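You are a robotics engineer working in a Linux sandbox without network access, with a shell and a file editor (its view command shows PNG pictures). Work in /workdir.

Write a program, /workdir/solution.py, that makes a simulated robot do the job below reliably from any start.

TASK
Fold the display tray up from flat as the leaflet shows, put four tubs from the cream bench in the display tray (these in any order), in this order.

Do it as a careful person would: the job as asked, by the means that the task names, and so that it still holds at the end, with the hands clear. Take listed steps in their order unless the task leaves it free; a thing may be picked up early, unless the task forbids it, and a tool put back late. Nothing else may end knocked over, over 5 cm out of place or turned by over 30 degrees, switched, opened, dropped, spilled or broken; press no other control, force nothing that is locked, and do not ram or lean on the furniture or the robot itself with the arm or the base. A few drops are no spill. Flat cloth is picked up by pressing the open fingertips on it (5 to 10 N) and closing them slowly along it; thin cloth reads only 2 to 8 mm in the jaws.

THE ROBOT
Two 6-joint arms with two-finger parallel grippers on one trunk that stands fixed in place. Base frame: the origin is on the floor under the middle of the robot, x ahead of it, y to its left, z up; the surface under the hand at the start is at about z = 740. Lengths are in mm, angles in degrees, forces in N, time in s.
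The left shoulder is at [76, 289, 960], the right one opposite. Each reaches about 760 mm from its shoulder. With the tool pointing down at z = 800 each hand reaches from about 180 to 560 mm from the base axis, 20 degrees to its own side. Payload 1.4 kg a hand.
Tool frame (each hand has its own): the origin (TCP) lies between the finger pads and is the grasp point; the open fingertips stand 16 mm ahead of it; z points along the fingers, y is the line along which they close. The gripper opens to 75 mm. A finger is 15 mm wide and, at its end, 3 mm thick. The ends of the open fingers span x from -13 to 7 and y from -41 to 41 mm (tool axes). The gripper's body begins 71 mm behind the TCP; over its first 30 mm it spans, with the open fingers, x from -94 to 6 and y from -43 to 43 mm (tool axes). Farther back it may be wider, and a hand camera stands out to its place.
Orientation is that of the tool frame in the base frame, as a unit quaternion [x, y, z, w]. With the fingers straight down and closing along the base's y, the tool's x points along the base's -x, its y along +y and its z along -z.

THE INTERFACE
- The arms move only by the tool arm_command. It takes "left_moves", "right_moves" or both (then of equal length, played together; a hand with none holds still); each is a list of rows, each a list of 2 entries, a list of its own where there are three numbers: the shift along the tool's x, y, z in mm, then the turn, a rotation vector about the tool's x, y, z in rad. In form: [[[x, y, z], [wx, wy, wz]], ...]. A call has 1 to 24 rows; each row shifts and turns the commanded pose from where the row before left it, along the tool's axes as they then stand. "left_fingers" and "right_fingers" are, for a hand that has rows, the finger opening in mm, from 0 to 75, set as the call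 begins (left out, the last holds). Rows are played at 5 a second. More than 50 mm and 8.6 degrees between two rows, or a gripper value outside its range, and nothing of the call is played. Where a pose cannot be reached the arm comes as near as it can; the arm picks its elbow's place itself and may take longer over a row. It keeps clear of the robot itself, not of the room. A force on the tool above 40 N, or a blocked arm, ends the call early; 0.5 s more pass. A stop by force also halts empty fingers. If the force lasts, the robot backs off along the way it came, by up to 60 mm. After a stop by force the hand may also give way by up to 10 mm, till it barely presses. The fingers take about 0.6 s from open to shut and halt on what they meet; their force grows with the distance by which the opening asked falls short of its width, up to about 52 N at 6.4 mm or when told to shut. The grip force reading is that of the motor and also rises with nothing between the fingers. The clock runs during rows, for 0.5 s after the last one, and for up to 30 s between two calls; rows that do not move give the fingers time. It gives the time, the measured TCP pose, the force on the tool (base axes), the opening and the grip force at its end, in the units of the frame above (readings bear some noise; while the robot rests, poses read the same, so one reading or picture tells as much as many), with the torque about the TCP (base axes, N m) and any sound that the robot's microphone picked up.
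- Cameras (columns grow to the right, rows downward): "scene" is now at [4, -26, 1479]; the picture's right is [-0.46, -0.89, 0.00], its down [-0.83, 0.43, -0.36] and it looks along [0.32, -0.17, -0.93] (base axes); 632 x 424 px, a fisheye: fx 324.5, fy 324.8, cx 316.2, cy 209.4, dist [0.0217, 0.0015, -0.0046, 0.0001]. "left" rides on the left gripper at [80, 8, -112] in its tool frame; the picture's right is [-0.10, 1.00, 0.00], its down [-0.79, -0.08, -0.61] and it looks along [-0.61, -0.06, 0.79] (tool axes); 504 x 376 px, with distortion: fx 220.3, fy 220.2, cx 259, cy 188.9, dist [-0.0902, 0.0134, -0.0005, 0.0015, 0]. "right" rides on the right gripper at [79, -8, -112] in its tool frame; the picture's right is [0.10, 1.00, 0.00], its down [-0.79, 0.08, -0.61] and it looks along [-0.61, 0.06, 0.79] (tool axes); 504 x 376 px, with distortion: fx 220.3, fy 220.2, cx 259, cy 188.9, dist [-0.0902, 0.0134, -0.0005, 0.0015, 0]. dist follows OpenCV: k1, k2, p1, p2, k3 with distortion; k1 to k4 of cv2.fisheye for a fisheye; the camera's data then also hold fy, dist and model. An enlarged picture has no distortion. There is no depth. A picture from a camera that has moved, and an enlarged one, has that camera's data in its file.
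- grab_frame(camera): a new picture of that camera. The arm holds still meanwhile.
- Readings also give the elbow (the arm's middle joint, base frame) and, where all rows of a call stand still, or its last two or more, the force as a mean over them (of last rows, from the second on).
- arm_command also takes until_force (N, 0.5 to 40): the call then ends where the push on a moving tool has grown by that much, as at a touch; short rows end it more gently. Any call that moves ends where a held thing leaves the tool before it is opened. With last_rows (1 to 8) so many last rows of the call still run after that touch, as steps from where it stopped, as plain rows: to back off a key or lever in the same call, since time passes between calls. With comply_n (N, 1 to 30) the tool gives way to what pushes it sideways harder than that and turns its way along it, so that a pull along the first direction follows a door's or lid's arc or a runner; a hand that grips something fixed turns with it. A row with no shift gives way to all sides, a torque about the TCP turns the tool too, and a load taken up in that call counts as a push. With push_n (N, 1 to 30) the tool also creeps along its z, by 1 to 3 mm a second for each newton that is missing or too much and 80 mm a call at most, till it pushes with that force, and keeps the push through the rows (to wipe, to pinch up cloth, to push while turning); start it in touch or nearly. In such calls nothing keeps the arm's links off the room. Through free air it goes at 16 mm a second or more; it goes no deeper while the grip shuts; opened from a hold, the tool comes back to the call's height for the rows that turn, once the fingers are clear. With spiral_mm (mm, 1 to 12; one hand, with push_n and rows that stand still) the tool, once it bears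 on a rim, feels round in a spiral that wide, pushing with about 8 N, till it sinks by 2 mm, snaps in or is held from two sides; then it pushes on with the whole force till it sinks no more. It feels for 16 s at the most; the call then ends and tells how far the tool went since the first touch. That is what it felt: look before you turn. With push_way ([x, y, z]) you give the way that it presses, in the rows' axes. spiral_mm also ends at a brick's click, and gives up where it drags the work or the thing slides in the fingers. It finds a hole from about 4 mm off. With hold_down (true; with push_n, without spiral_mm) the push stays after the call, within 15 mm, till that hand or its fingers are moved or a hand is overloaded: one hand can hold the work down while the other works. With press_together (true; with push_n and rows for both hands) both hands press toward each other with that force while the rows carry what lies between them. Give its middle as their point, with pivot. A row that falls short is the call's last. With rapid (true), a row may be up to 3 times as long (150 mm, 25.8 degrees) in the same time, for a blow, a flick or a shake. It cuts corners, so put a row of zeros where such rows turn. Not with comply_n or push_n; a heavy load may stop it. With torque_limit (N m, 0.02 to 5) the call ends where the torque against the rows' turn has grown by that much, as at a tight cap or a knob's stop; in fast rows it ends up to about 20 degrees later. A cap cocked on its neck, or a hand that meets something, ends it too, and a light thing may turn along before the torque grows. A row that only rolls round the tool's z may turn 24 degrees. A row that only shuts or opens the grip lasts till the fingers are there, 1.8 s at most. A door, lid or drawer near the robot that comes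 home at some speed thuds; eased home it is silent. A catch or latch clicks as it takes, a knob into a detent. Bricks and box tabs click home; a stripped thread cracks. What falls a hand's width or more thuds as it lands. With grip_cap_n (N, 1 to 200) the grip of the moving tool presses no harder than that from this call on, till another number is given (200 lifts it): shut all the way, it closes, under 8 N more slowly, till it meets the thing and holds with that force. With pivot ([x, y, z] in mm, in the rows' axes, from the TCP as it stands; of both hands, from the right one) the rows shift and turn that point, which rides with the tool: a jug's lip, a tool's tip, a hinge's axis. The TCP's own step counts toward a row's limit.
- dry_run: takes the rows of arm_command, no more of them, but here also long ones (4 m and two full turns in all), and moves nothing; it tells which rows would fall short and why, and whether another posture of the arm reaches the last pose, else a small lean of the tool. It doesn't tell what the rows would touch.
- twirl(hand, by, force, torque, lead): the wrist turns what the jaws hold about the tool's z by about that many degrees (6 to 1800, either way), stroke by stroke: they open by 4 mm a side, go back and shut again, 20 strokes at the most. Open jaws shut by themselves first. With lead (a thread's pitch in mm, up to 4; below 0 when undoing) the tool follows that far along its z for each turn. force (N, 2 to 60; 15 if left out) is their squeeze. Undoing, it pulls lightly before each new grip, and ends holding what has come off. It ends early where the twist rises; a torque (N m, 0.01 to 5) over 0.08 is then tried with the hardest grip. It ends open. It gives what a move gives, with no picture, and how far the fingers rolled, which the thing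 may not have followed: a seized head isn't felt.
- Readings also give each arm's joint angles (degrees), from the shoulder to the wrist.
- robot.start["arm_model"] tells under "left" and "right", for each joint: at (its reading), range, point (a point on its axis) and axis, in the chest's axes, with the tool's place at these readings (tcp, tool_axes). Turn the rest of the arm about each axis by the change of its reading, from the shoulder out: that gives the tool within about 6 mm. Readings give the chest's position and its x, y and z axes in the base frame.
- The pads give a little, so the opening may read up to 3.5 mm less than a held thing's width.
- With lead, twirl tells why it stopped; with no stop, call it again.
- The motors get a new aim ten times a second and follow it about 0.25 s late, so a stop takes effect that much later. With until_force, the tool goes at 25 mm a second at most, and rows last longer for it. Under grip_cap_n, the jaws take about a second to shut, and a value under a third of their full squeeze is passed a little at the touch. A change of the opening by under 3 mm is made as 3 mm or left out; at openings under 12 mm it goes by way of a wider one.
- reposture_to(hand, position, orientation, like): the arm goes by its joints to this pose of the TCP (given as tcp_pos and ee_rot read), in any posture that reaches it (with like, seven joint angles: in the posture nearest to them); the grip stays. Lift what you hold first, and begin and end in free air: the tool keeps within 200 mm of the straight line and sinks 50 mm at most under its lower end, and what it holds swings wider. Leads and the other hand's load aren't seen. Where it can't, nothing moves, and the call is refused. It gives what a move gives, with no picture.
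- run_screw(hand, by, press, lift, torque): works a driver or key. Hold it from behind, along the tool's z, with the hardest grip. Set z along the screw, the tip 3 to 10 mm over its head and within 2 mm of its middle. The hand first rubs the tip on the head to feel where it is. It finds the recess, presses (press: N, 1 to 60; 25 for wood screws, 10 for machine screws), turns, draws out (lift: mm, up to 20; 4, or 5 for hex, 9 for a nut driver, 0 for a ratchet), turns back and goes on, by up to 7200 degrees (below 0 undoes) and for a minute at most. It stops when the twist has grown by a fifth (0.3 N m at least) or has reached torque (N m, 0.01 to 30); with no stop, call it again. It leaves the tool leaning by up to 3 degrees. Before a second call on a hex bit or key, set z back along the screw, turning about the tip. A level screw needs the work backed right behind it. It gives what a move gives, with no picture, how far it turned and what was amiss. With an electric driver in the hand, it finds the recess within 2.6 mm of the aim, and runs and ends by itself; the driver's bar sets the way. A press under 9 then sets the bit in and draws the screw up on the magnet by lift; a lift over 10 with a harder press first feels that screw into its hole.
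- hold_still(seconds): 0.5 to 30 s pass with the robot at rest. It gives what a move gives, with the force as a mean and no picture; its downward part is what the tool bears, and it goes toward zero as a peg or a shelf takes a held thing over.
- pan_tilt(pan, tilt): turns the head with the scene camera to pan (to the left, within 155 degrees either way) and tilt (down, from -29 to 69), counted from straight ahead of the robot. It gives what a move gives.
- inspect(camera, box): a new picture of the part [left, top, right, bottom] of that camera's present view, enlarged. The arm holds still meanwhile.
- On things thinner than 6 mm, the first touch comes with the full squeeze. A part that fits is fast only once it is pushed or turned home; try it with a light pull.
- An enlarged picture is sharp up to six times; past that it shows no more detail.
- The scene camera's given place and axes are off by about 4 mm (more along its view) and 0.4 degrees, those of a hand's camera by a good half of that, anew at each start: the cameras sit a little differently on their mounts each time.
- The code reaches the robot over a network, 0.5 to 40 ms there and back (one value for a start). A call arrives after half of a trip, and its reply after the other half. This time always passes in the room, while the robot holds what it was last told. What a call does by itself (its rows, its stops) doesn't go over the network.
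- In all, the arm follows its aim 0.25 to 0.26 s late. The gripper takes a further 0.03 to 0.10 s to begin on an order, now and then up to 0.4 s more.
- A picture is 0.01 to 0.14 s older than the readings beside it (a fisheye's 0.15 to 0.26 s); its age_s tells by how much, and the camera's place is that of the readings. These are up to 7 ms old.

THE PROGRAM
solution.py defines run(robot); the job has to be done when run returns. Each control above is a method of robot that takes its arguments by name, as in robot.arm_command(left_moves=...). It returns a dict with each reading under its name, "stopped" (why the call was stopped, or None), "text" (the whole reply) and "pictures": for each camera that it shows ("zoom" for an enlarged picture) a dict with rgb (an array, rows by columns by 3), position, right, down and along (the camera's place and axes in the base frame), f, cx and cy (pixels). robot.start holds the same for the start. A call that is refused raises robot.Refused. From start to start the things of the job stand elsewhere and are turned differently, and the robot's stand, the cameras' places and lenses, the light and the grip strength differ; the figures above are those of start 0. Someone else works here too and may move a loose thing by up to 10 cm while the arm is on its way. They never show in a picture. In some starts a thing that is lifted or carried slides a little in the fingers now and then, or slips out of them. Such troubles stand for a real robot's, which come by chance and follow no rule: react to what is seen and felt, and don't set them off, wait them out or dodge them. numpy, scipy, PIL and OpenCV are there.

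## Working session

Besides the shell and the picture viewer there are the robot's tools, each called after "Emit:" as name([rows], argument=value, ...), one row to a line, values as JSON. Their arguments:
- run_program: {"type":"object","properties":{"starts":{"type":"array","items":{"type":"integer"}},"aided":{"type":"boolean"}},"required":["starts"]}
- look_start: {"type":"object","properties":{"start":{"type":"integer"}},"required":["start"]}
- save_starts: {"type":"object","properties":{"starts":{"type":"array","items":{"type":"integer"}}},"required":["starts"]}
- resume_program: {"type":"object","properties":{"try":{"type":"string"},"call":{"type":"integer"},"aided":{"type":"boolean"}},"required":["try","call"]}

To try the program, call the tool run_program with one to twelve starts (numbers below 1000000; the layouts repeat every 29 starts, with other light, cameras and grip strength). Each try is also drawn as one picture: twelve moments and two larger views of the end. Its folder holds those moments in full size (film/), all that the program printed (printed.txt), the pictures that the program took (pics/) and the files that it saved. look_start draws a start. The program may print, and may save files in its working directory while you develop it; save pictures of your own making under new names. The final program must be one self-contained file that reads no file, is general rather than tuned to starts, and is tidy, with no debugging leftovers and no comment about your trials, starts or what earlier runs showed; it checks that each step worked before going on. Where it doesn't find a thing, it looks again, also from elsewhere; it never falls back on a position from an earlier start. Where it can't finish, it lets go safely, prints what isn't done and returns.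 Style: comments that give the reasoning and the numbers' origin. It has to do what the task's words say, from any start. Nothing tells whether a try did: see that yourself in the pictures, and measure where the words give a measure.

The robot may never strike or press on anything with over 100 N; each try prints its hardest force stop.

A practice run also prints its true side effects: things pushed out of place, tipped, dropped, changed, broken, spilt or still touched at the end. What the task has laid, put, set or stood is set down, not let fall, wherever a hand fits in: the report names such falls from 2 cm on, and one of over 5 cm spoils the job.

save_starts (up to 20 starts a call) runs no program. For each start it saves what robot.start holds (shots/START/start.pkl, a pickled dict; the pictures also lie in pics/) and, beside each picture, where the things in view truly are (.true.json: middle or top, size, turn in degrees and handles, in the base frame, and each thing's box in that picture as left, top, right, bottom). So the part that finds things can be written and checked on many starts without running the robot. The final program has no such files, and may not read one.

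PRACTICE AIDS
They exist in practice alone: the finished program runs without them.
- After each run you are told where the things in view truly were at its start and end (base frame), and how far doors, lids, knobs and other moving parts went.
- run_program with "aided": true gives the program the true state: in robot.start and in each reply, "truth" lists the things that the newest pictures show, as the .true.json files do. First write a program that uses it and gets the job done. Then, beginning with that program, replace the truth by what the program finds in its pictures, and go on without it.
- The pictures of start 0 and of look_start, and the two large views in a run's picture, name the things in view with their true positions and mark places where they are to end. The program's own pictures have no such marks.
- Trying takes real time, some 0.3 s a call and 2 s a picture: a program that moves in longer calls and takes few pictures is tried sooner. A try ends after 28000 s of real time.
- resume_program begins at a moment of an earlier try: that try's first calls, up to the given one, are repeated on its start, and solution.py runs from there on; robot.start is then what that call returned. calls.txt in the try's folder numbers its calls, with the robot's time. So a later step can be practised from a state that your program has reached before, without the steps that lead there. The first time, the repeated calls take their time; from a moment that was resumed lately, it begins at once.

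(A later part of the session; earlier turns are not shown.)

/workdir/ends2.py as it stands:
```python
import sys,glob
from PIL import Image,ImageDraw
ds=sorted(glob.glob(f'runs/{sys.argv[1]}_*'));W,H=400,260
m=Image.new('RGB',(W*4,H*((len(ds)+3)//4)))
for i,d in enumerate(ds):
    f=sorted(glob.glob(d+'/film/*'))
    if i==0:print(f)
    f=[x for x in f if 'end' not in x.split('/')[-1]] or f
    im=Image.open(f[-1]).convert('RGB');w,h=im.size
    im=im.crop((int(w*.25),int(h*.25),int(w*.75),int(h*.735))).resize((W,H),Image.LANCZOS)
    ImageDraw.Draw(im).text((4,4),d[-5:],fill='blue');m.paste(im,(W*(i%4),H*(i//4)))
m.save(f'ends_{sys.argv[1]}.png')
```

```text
truly, parts that move: display tray right inner wall turns from 90 (shut) to 0 (open) degrees: 0 at the start, 0 to 109.9 on the way, 86.2 at the end; display tray right wall top turns from 90 (shut) to 0 (open) degrees: 0 at the start, 0 to 99.7 on the way, 93 at the end; display tray right outer wall turns from 90 (shut) to 0 (open) degrees: 0 at the start, 0 to 92.7 on the way, 89.4 at the end; display tray right back ear turns from 90 (shut) to 0 (open) degrees: 0 at the start, -78.7 to 159.1 on the way, 89.6 at the end; display tray right front ear turns from 90 (shut) to 0 (open) degrees: 0 at the start, -78.8 to 158.5 on the way, 89.7 at the end; display tray front wall turns from 90 (shut) to 0 (open) degrees: 0 at the start, -0.1 to 161.2 on the way, 89.3 at the end; display tray left front ear turns from 90 (shut) to 0 (open) degrees: 0 at the start, -78.8 to 162.4 on the way, 89.7 at the end; display tray back wall turns from 90 (shut) to 0 (open) degrees: 0 at the start, -0.1 to 161.2 on the way, 89.3 at the end
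Done: the tray is folded and locked, and the four tubs stand in it.

start 345679: the program ran to its end; ended at 633 s after 409 calls; force stops 0; side effects: none; picture: runs/117_start345679/film.png
truly, at the start (base frame, mm): display tray middle [492.0, -66.0, 741.0], turned -94.0 degrees; tub middle [339.0, -258.0, 780.0], turned -119.0 degrees; display tray inside top [496.0, -67.0, 743.0], turned -94.0 degrees; tub middle [301.0, -342.0, 780.0], turned -90.0 degrees; tub middle [296.0, 257.0, 780.0], turned -56.0 degrees; tub middle [455.0, 282.0, 780.0], turned -61.0 degrees; display tray right front ear middle [379.0, -180.0, 741.0], turned to 0.0 degrees (shut 90.0, open 0.0); display tray front wall middle [387.0, -58.0, 741.0], turned to 0.0 degrees (shut 90.0, open 0.0); display tray left front ear middle [397.0, 63.0, 741.0], turned to 0.0 degrees (shut 90.0, open 0.0); display tray right outer wall middle [484.0, -178.0, 741.0], turned to 0.0 degrees (shut 90.0, open 0.0); display tray right wall top middle [482.0, -206.0, 741.0], turned to 0.0 degrees (shut 90.0, open 0.0); display tray right inner wall middle [480.0, -233.0, 741.0], turned to 0.0 degrees (shut 90.0, open 0.0); display tray left inner wall middle [505.0, 100.0, 741.0], turned to 0.0 degrees (shut 90.0, open 0.0); display tray left wall top middle [503.0, 73.0, 741.0], turned to 0.0 degrees (shut 90.0, open 0.0); display tray left outer wall middle [500.0, 46.0, 741.0], turned to 0.0 degrees (shut 90.0, open 0.0); display tray right back ear middle [587.0, -195.0, 741.0], turned to 0.0 degrees (shut 90.0, open 0.0)
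truly, at the end (base frame, mm): display tray middle [441.0, -5.0, 741.0], turned -87.0 degrees; tub middle [479.0, -40.0, 783.0], turned -102.0 degrees; display tray inside top [445.0, -5.0, 743.0], turned -87.0 degrees; tub middle [403.0, 31.0, 783.0], turned -53.0 degrees; tub middle [470.0, 38.0, 783.0], turned -142.0 degrees; tub middle [407.0, -42.0, 783.0], turned -75.0 degrees; display tray right front ear middle [399.0, -92.0, 765.0], turned to 89.7 degrees (shut 90.0, open 0.0); display tray right wall top middle [445.0, -90.0, 789.0], turned to 92.8 degrees (shut 90.0, open 0.0); display tray left front ear middle [392.0, 78.0, 765.0], turned to 89.7 degrees (shut 90.0, open 0.0); display tray right outer wall middle [445.0, -93.0, 766.0], turned to 89.4 degrees (shut 90.0, open 0.0)
truly, parts that move: display tray right front ear turns from 90 (shut) to 0 (open) degrees: 0 at the start, -78.8 to 159.3 on the way, 89.7 at the end; display tray front wall turns from 90 (shut) to 0 (open) degrees: 0 at the start, -0.1 to 161.2 on the way, 89.3 at the end; display tray left front ear turns from 90 (shut) to 0 (open) degrees: 0 at the start, -78.8 to 160 on the way, 89.7 at the end; display tray right outer wall turns from 90 (shut) to 0 (open) degrees: 0 at the start, -0.1 to 92.4 on the way, 89.4 at the end; display tray right wall top turns from 90 (shut) to 0 (open) degrees: 0 at the start, 0 to 99.3 on the way, 92.8 at the end; display tray right inner wall turns from 90 (shut) to 0 (open) degrees: 0 at the start, 0 to 112.1 on the way, 86.3 at the end; display tray left inner wall turns from 90 (shut) to 0 (open) degrees: 0 at the start, -1.4 to 110.5 on the way, 89.3 at the end; display tray left wall top turns from 90 (shut) to 0 (open) degrees: 0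 at the start, -0.8 to 99.9 on the way, 89.8 at the end
stand_aside was interrupted: the fingers missed the tub
Done: the tray is folded and locked, and the four tubs stand in it.

start 456781: the program ran to its end; ended at 588 s after 370 calls; force stops 0; side effects: none; picture: runs/117_start456781/film.png
truly, at the start (base frame, mm): display tray middle [519.0, 25.0, 741.0], turned 46.0 degrees; tub middle [547.0, -310.0, 780.0], turned -74.0 degrees; display tray inside top [517.0, 27.0, 743.0], turned 46.0 degrees; tub middle [434.0, 243.0, 780.0], turned -61.0 degrees; tub middle [401.0, -247.0, 780.0], turned -74.0 degrees; tub middle [461.0, 346.0, 780.0], turned -104.0 degrees; display tray left inner wall middle [404.0, -96.0, 741.0], turned to 0.0 degrees (shut 90.0, open 0.0); display tray left wall top middle [423.0, -76.0, 741.0], turned to 0.0 degrees (shut 90.0, open 0.0); display tray left back ear middle [360.0, 9.0, 741.0], turned to 0.0 degrees (shut 90.0, open 0.0); display tray left outer wall middle [442.0, -57.0, 741.0], turned to 0.0 degrees (shut 90.0, open 0.0); display tray left front ear middle [511.0, -135.0, 741.0], turned to 0.0 degrees (shut 90.0, open 0.0); display tray back wall middle [443.0, 98.0, 741.0], turned to 0.0 degrees (shut 90.0, open 0.0); display tray front wall middle [596.0, -48.0, 741.0], turned to 0.0 degrees (shut 90.0, open 0.0); display tray right back ear middle [528.0, 185.0, 741.0], turned to 0.0 degrees (shut 90.0, open 0.0); display tray right outer wall middle [597.0, 106.0, 741.0], turned to 0.0 degrees (shut 90.0, open 0.0); display tray right wall top middle [616.0, 126.0, 741.0], turned to 0.0 degrees (shut 90.0, open 0.0)
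truly, at the end (base frame, mm): display tray middle [448.0, 0.0, 741.0], turned 90.0 degrees; tub middle [410.0, 34.0, 783.0], turned -56.0 degrees; display tray inside top [444.0, 0.0, 743.0], turned 90.0 degrees; tub middle [412.0, -38.0, 783.0], turned -66.0 degrees; tub middle [481.0, -39.0, 783.0], turned 59.0 degrees; tub middle [480.0, 38.0, 783.0], turned -144.0 degrees; display tray left back ear middle [403.0, -85.0, 765.0], turned to 89.7 degrees (shut 90.0, open 0.0); display tray right back ear middle [403.0, 85.0, 765.0], turned to 89.7 degrees (shut 90.0, open 0.0); display tray left wall top middle [448.0, -85.0, 789.0], turned to 92.1 degrees (shut 90.0, open 0.0)
truly, parts that move: display tray left inner wall turns from 90 (shut) to 0 (open) degrees: 0 at the start, 0 to 112.1 on the way, 87 at the end; display tray left wall top turns from 90 (shut) to 0 (open) degrees: 0 at the start, 0 to 99.4 on the way, 92.1 at the end; display tray left back ear turns from 90 (shut) to 0 (open) degrees: 0 at the start, -78.9 to 159.3 on the way, 89.7 at the end; display tray left outer wall turns from 90 (shut) to 0 (open) degrees: 0 at the start, 0 to 92.3 on the way, 89.4 at the end; display tray left front ear turns from 90 (shut) to 0 (open) degrees: 0 at the start, -78.5 to 160.5 on the way, 89.6 at the end; display tray back wall turns from 90 (shut) to 0 (open) degrees: 0 at the start, -0.1 to 161.2 on the way, 89.4 at the end; display tray front wall turns from 90 (shut) to 0 (open) degrees: 0 at the start, -0.1 to 161.1 on the way, 89.4 at the end; display tray right back ear turns from 90 (shut) to 0 (open) degrees: 0 at the start, -78.8 to 164.8 on the way, 89.7 at the end
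Done: the tray is folded and locked, and the four tubs stand in it.

start 567892: the program ran to its end; ended at 622 s after 402 calls; force stops 1, the hardest at 40 N; side effects: none; picture: runs/117_start567892/film.png
truly, at the start (base frame, mm): display tray middle [444.0, 29.0, 741.0], turned 95.0 degrees; tub middle [372.0, 295.0, 780.0], turned -91.0 degrees; display tray inside top [440.0, 28.0, 743.0], turned 95.0 degrees; tub middle [352.0, -309.0, 780.0], turned -106.0 degrees; tub middle [566.0, 321.0, 780.0], turned -130.0 degrees; tub middle [571.0, -208.0, 780.0], turned -108.0 degrees; display tray left back ear middle [349.0, -101.0, 741.0], turned to 0.0 degrees (shut 90.0, open 0.0); display tray back wall middle [338.0, 20.0, 741.0], turned to 0.0 degrees (shut 90.0, open 0.0); display tray left outer wall middle [452.0, -84.0, 741.0], turned to 0.0 degrees (shut 90.0, open 0.0); display tray left wall top middle [455.0, -111.0, 741.0], turned to 0.0 degrees (shut 90.0, open 0.0); display tray left inner wall middle [457.0, -138.0, 741.0], turned to 0.0 degrees (shut 90.0, open 0.0); display tray left front ear middle [557.0, -84.0, 741.0], turned to 0.0 degrees (shut 90.0, open 0.0); display tray right back ear middle [330.0, 141.0, 741.0], turned to 0.0 degrees (shut 90.0, open 0.0); display tray right outer wall middle [435.0, 141.0, 741.0], turned to 0.0 degrees (shut 90.0, open 0.0); display tray front wall middle [549.0, 37.0, 741.0], turned to 0.0 degrees (shut 90.0, open 0.0); display tray right wall top middle [433.0, 168.0, 741.0], turned to 0.0 degrees (shut 90.0, open 0.0)
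truly, at the end (base frame, mm): display tray middle [443.0, -6.0, 741.0], turned -89.0 degrees; tub middle [474.0, -44.0, 783.0], turned -85.0 degrees; display tray inside top [447.0, -6.0, 743.0], turned -89.0 degrees; tub middle [406.0, 28.0, 783.0], turned -98.0 degrees; tub middle [476.0, 32.0, 783.0], turned 142.0 degrees; tub middle [406.0, -41.0, 783.0], turned -101.0 degrees; display tray right front ear middle [398.0, -91.0, 765.0], turned to 89.7 degrees (shut 90.0, open 0.0); display tray right wall top middle [443.0, -91.0, 789.0], turned to 90.9 degrees (shut 90.0, open 0.0); display tray left front ear middle [397.0, 79.0, 765.0], turned to 89.7 degrees (shut 90.0, open 0.0); display tray right outer wall middle [443.0, -94.0, 766.0], turned to 89.4 degrees (shut 90.0, open 0.0)
truly, parts that move: display tray left back ear turns from 90 (shut) to 0 (open) degrees: 0 at the start, -78.5 to 171.1 on the way, 89.7 at the end; display tray back wall turns from 90 (shut) to 0 (open) degrees: 0 at the start, -0.1 to 161.1 on the way, 89.3 at the end; display tray left outer wall turns from 90 (shut) to 0 (open) degrees: 0 at the start, 0 to 90.5 on the way, 89.4 at the end; display tray left wall top turns from 90 (shut) to 0 (open) degrees: 0 at the start, -0.8 to 99.8 on the way, 92.6 at the end; display tray left inner wall turns from 90 (shut) to 0 (open) degrees: 0 at the start, -0.9 to 110.4 on the way, 86.5 at the end; display tray left front ear turns from 90 (shut) to 0 (open) degrees: 0 at the start, -78.2 to 163 on the way, 89.7 at the end; display tray right back ear turns from 90 (shut) to 0 (open) degrees: 0 at the start, -78.5 to 161 on the way, 89.6 at the end; display tray right outer wall turns from 90 (shut) to 0 (open) degrees: 0 at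 the start, 0 to 92.3 on the way, 89.4 at the end
drag was interrupted: stopped in row 3 (left hand): the force on the tool passed its limit at 40 N (the readings are from after the stop); the commanded pose is now the measured one
Done: the tray is folded and locked, and the four tubs stand in it.

start 678903: the program ran to its end; ended at 580 s after 372 calls; force stops 0; side effects: none; picture: runs/117_start678903/film.png
truly, at the start (base frame, mm): display tray middle [453.0, 43.0, 741.0], turned 87.0 degrees; tub middle [577.0, 321.0, 780.0], turned -74.0 degrees; display tray inside top [449.0, 43.0, 743.0], turned 87.0 degrees; tub middle [313.0, -179.0, 780.0], turned -107.0 degrees; tub middle [364.0, -347.0, 780.0], turned -69.0 degrees; tub middle [377.0, 340.0, 780.0], turned -93.0 degrees; display tray left back ear middle [342.0, -73.0, 741.0], turned to 0.0 degrees (shut 90.0, open 0.0); display tray left wall top middle [445.0, -96.0, 741.0], turned to 0.0 degrees (shut 90.0, open 0.0); display tray left outer wall middle [447.0, -69.0, 741.0], turned to 0.0 degrees (shut 90.0, open 0.0); display tray left inner wall middle [444.0, -123.0, 741.0], turned to 0.0 degrees (shut 90.0, open 0.0); display tray back wall middle [347.0, 49.0, 741.0], turned to 0.0 degrees (shut 90.0, open 0.0); display tray left front ear middle [550.0, -84.0, 741.0], turned to 0.0 degrees (shut 90.0, open 0.0); display tray right back ear middle [355.0, 170.0, 741.0], turned to 0.0 degrees (shut 90.0, open 0.0); display tray front wall middle [558.0, 38.0, 741.0], turned to 0.0 degrees (shut 90.0, open 0.0); display tray right outer wall middle [458.0, 156.0, 741.0], turned to 0.0 degrees (shut 90.0, open 0.0); display tray right wall top middle [460.0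, 183.0, 741.0], turned to 0.0 degrees (shut 90.0, open 0.0)
truly, at the end (base frame, mm): display tray middle [440.0, -8.0, 741.0], turned 91.0 degrees; tub middle [474.0, -45.0, 783.0], turned -161.0 degrees; display tray inside top [436.0, -8.0, 743.0], turned 91.0 degrees; tub middle [473.0, 35.0, 783.0], turned -170.0 degrees; tub middle [405.0, -46.0, 783.0], turned -54.0 degrees; tub middle [402.0, 34.0, 783.0], turned -109.0 degrees; display tray left back ear middle [396.0, -94.0, 765.0], turned to 89.7 degrees (shut 90.0, open 0.0); display tray right back ear middle [394.0, 76.0, 765.0], turned to 89.7 degrees (shut 90.0, open 0.0); display tray left wall top middle [441.0, -94.0, 790.0], turned to 89.9 degrees (shut 90.0, open 0.0); display tray right wall top middle [439.0, 77.0, 789.0], turned to 93.4 degrees (shut 90.0, open 0.0); display tray left outer wall middle [441.0, -97.0, 766.0], turned to 89.4 degrees (shut 90.0, open 0.0); display tray right outer wall middle [439.0, 80.0, 766.0], turned to 89.4 degrees (shut 90.0, open 0.0)
truly, parts that move: display tray left back ear turns from 90 (shut) to 0 (open) degrees: 0 at the start, -78.4 to 161.7 on the way, 89.7 at the end; display tray left wall top turns from 90 (shut) to 0 (open) degrees: 0 at the start, -0.2 to 99.8 on the way, 89.9 at the end; display tray left outer wall turns from 90 (shut) to 0 (open) degrees: 0 at the start, 0 to 92.3 on the way, 89.4 at the end; display tray left inner wall turns from 90 (shut) to 0 (open) degrees: 0 at the start, 0 to 111.7 on the way, 89.2 at the end; display tray back wall turns from 90 (shut) to 0 (open) degrees: 0 at the start, -0.1 to 161.1 on the way, 89.3 at the end; display tray left front ear turns from 90 (shut) to 0 (open) degrees: 0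 at the start, -77.9 to 159.8 on the way, 89.6 at the end; display tray right back ear turns from 90 (shut) to 0 (open) degrees: 0 at the start, -78.4 to 165.1 on the way, 89.7 at the end; display tray front wall turns from 90 (shut) to 0 (open) degrees: 0 at the start, -0.1 to 161.1 on the way, 89.3 at the end
Done: the tray is folded and locked, and the four tubs stand in it.

start 789014: the program ran to its end; ended at 563 s after 356 calls; force stops 0; side effects: none; picture: runs/117_start789014/film.png
truly, at the start (base frame, mm): display tray middle [484.0, 18.0, 741.0], turned 117.0 degrees; tub middle [261.0, -139.0, 780.0], turned -84.0 degrees; display tray inside top [480.0, 16.0, 743.0], turned 117.0 degrees; tub middle [302.0, 222.0, 780.0], turned -64.0 degrees; tub middle [351.0, -181.0, 780.0], turned -115.0 degrees; tub middle [445.0, 367.0, 780.0], turned -82.0 degrees; display tray right inner wall middle [407.0, 166.0, 741.0], turned to 0.0 degrees (shut 90.0, open 0.0); display tray right wall top middle [419.0, 143.0, 741.0], turned to 0.0 degrees (shut 90.0, open 0.0); display tray right back ear middle [335.0, 78.0, 741.0], turned to 0.0 degrees (shut 90.0, open 0.0); display tray right outer wall middle [432.0, 118.0, 741.0], turned to 0.0 degrees (shut 90.0, open 0.0); display tray back wall middle [390.0, -30.0, 741.0], turned to 0.0 degrees (shut 90.0, open 0.0); display tray left back ear middle [447.0, -138.0, 741.0], turned to 0.0 degrees (shut 90.0, open 0.0); display tray right front ear middle [521.0, 174.0, 741.0], turned to 0.0 degrees (shut 90.0, open 0.0); display tray left outer wall middle [535.0, -82.0, 741.0], turned to 0.0 degrees (shut 90.0, open 0.0); display tray left wall top middle [548.0, -106.0,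 741.0], turned to 0.0 degrees (shut 90.0, open 0.0); display tray front wall middle [578.0, 67.0, 741.0], turned to 0.0 degrees (shut 90.0, open 0.0)
truly, at the end (base frame, mm): display tray middle [435.0, 1.0, 741.0], turned -87.0 degrees; tub middle [397.0, -36.0, 783.0], turned -129.0 degrees; display tray inside top [439.0, 2.0, 743.0], turned -87.0 degrees; tub middle [468.0, -37.0, 783.0], turned -88.0 degrees; tub middle [400.0, 37.0, 783.0], turned -53.0 degrees; tub middle [467.0, 43.0, 783.0], turned -165.0 degrees; display tray right front ear middle [394.0, -86.0, 765.0], turned to 89.7 degrees (shut 90.0, open 0.0); display tray left front ear middle [386.0, 84.0, 765.0], turned to 89.7 degrees (shut 90.0, open 0.0); display tray right wall top middle [439.0, -84.0, 789.0], turned to 92.4 degrees (shut 90.0, open 0.0)
truly, parts that move: display tray right inner wall turns from 90 (shut) to 0 (open) degrees: 0 at the start, 0 to 111 on the way, 86.7 at the end; display tray right wall top turns from 90 (shut) to 0 (open) degrees: 0 at the start, 0 to 99.3 on the way, 92.4 at the end; display tray right back ear turns from 90 (shut) to 0 (open) degrees: 0 at the start, -78.5 to 159.4 on the way, 89.6 at the end; display tray right outer wall turns from 90 (shut) to 0 (open) degrees: 0 at the start, -0.1 to 92.3 on the way, 89.4 at the end; display tray back wall turns from 90 (shut) to 0 (open) degrees: 0 at the start, -0.1 to 161.1 on the way, 89.3 at the end; display tray left back ear turns from 90 (shut) to 0 (open) degrees: 0 at the start, -78.5 to 168.3 on the way, 89.7 at the end; display tray right front ear turns from 90 (shut) to 0 (open) degrees: 0 at the start, -78.7 to 159.1 on the way, 89.7 at the end; display tray left outer wall turns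 from 90 (shut) to 0 (open) degrees: 0 at the start, 0 to 90.5 on the way, 89.4 at the end
Done: the tray is folded and locked, and the four tubs stand in it.
```

```bash
cd /workdir && python3 ends2.py 117 >/dev/null; cmp solution.py solution_final_115.py && echo same; grep -h -c "" runs/11[567]_start*/printed.txt | sort | uniq -c; grep -H "interrupted\|left the tool" runs/11[567]_start*/printed.txt | cut -c1-170; grep -l "left the tool" runs/11[567]_start*/calls.txt; sed -n 1,40p solution.py
```

```text
same
     30 1
      6 2
runs/115_start80025/printed.txt:drag was interrupted: stopped in row 3 (left hand): the force on the tool passed its limit at 40 N (the readings are from after the stop);
runs/116_start80040/printed.txt:fold_end was interrupted: the edge of the card does not come up
runs/116_start80045/printed.txt:fold_end was interrupted: the edge of the card does not come up
runs/116_start80047/printed.txt:fold_end was interrupted: the edge of the card does not come up
runs/117_start345679/printed.txt:stand_aside was interrupted: the fingers missed the tub
runs/117_start567892/printed.txt:drag was interrupted: stopped in row 3 (left hand): the force on the tool passed its limit at 40 N (the readings are from after the stop)
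"""Fold the display tray up from its flat blank, then stand the four tubs in it.

A crease in this card springs back by 70 degrees or so, so every panel that has to stay up
on its own is first folded far past upright. One hand always pins the base while the other
folds, and both work best on the sides of the tray that face left and right. Hence the plan:

  1. find the blank, and calibrate the arms and cameras against its outline;
  2. stand the tubs aside, out of the way of the blank and the hands;
  3. slide the blank round until its long walls face left and right;
  4. fold up each long wall and fold in its two ears;
  5. swivel the tray by a quarter turn;
  6. raise each end wall, roll it over the ears and press its tabs into their slots;
  7. stand the tubs in the tray, two by two.

After every step the robot looks at the bench and picks the next step from what it sees, so a
step that missed, or a thing that was moved, is simply dealt with again, and a tub that has
slipped out and fallen over is stood up.
Lengths are in mm, forces in N, and angles in degrees unless they are joint or hinge states.
"""
from collections import Counter, namedtuple
from contextlib import contextmanager, suppress
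from itertools import permutations, product

import cv2
import numpy as np
from scipy.ndimage import map_coordinates, maximum_filter1d
from scipy.spatial.distance import cdist
from scipy.spatial.transform import Rotation

BENCH = 740.0
HANDS = ("right", "left")
SIDE = {"left": 1, "right": -1}
OTHER = {"left": "right", "right": "left"}
UP = np.array([0.0, 0.0, 1.0])
DOWN = np.diag([-1.0, 1.0, -1.0])  # fingers down, closing along y, camera toward the robot
TIP = 16.0                         # the fingertips stand this far ahead of the TCP


class Interrupted(Exception):
    """A step cannot go on as planned; the robot backs off and looks again."""
```

View /workdir/ends_117.png

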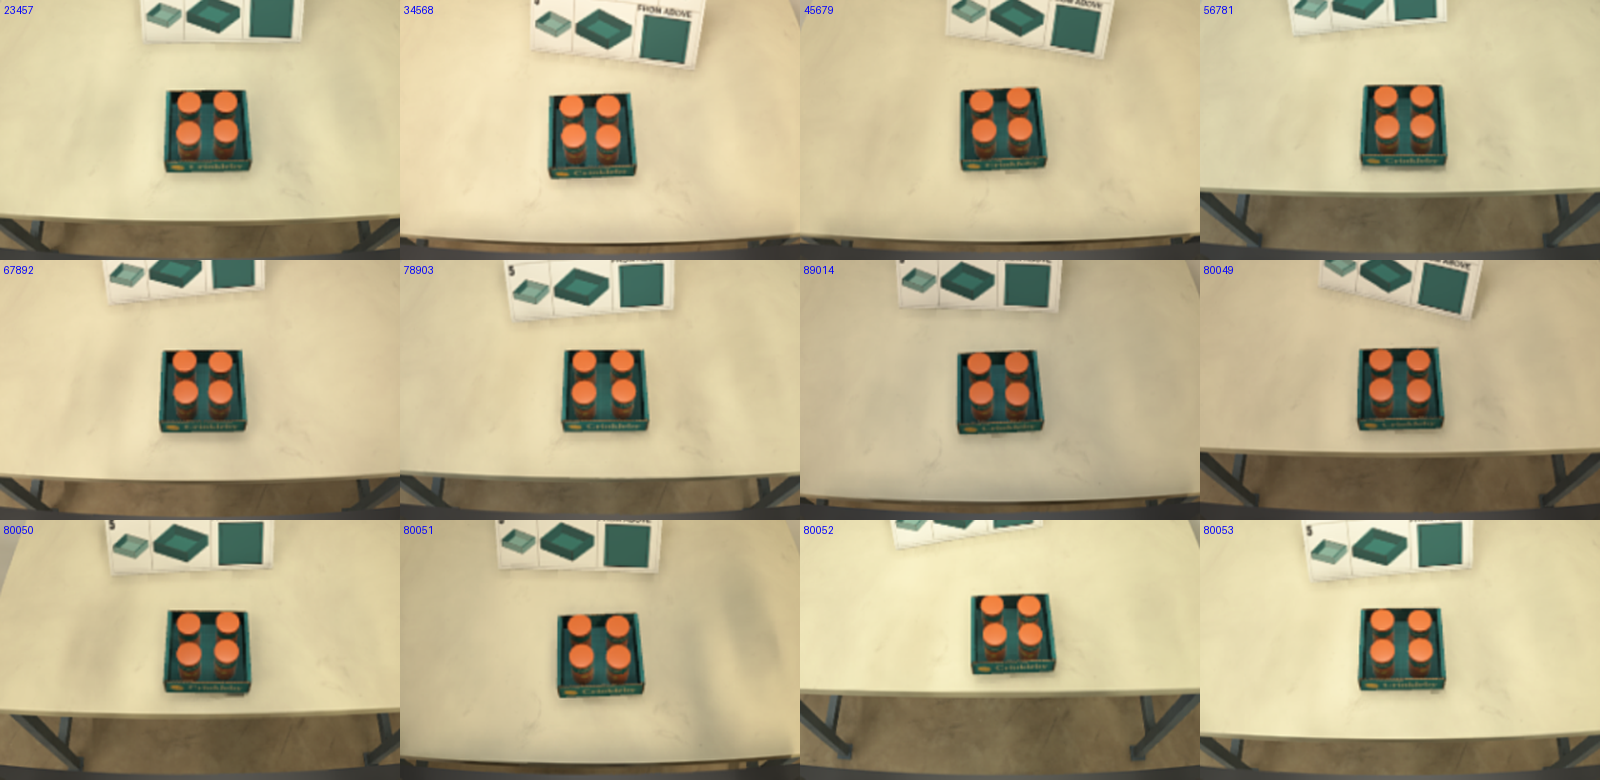

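View /workdir/runs/117_start345679/film.png

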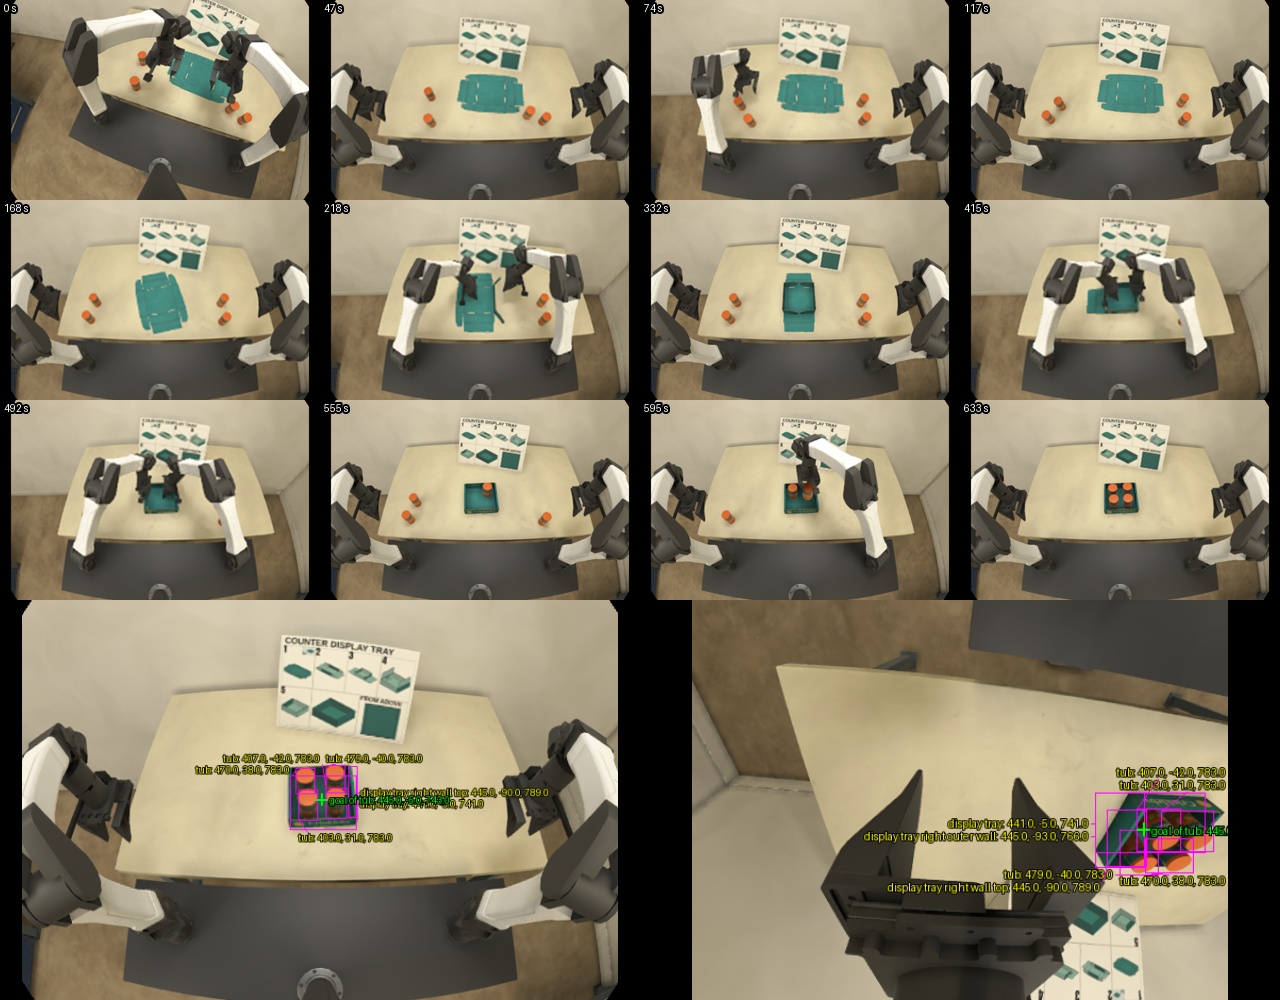

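```bash
cd /workdir && for d in runs/115_start80025 runs/117_start567892; do echo $d; head -3 $d/calls.txt | cut -c1-250; grep -n -i -B4 -A2 "stop\|limit" $d/calls.txt | cut -c1-260 | head -40; done; sed -n '/    def drag(self/,/    def swivel/p' solution.py
```

```text
runs/115_start80025
1 0.8 s reposture_to
2 1.5 s reposture_to
3 4.2 s arm_command
runs/117_start567892
1 0.8 s reposture_to
2 1.5 s reposture_to
3 4.4 s arm_command
    def drag(self, site, turn):
        """Slides the flat blank with both hands pressing on it; it pivots under a single one."""
        hands, centre, press = self.hands, self.belief.centre, 10
        if abs(turn) > 2:
            # The fingertips roll and bend by 19 mm before the blank follows, and then it does
            # by four fifths. It also drifts toward the robot as it turns.
            lever = np.interp(abs(wrap(self.belief.yaw + turn / 2, 180)), (15, 50), (110, 170))
            turn = np.clip(1.25 * turn + np.degrees(19 / lever) * np.sign(turn), -48, 48)
        shift = site + [0.25 * abs(turn), 0] - centre

        def spot(hand, arm, share):
            return on_bench(centre + shift * share) + rot_z(turn * share) @ arm * SIDE[hand]

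        def aim(hand, arm, share, height, force=None):
            # A hand that leans forward reaches farther: a degree for each 5 mm past 420.
            far = max(norm(spot(hand, arm, u)[:2] - hands.arms[hand].turret) for u in (0, 1))
            R = rot_x(-5 * SIDE[hand]) @ rot_y(-max(0, far - 420) / 5) @ DOWN
            return Aim(spot(hand, arm, share) + UP * height - R[:, 2] * TIP, R, force)

        def usable(arm):
            spots = np.array([spot(hand, arm, u)[:2] for hand in HANDS for u in (0, 1)])
            return self.lookout.bench.to_edge(spots).min() > 20 and all(
                hands.reaches(hand, [aim(hand, arm, u, height) for u in (0, 1) for height in (0, 90)])
                for hand in HANDS)

        # Spots 20 mm inside the outline; the pair that lies most nearly left and right is best.
        rim = [(168, 0), (168, 30), (166, 60), (140, 102), (110, 106), (65, 110), (30, 110), (0, 110)]
        arms = [rot_z(self.belief.yaw) @ [x * sx, y * sy, 0] for x, y in rim
                for sx in (-1, 1) for sy in (-1, 1)]
        arms.sort(key=lambda arm: abs(wrap(heading(arm) + turn / 2 - 90, 360)))
        arm = next(filter(usable, arms[:10]), None)
        if arm is None:
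            raise Interrupted("the hands cannot both press on the blank")
        hands.swing({hand: aim(hand, arm, 0, 90) for hand in HANDS}, fingers=dict.fromkeys(HANDS, 0))
        hands.move({hand: aim(hand, arm, 0, 12) for hand in HANDS})
        hands.move({hand: aim(hand, arm, 0, 4, -press * UP) for hand in HANDS}, step=6)

        def tip(hand):
            p, R = hands.pose(hand)
            return p + R[:, 2] * TIP

        def force(hand, share):
            # The card slides on the bench with a friction coefficient of about 0.55.
            return press * (0.55 * unit(spot(hand, arm, share + 0.01) - spot(hand, arm, share)) - UP)

        for hand in HANDS:
            self.belief.feel_height(hand, tip(hand)[2] - BENCH, CARD)
        level = {hand: tip(hand)[2] - BENCH for hand in HANDS}
        shares = np.linspace(0, 1, int(max(abs(turn) / 4, norm(shift) / 10, 3)) + 1)
        for part in np.array_split(shares, len(shares) // 3):
            hands.move({hand: [aim(hand, arm, u, level[hand], force(hand, u)) for u in part]
                        for hand in HANDS}, step=38)
            # A hand that is held back digs in, so it gives way by the arm's 0.7 mm per N.
            for hand in HANDS:
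                level[hand] += 0.7 * max(hands.reply[hand + "_ft_force"][2] - 2 * press, 0)
        self.belief.set_pose(site, self.belief.yaw + 0.7 * turn, 12)
        # Easing off where the hands have got to, not where they were sent, leaves the blank put.
        hands.move({hand: [Aim(hands.pose(hand)[0] + UP * rise, aim(hand, arm, 1, 0).R) for rise in (0, 10)]
                    for hand in HANDS}, step=12)
        hands.move({hand: aim(hand, arm, 1, 90) for hand in HANDS})

    def swivel(self, site, turn):
```

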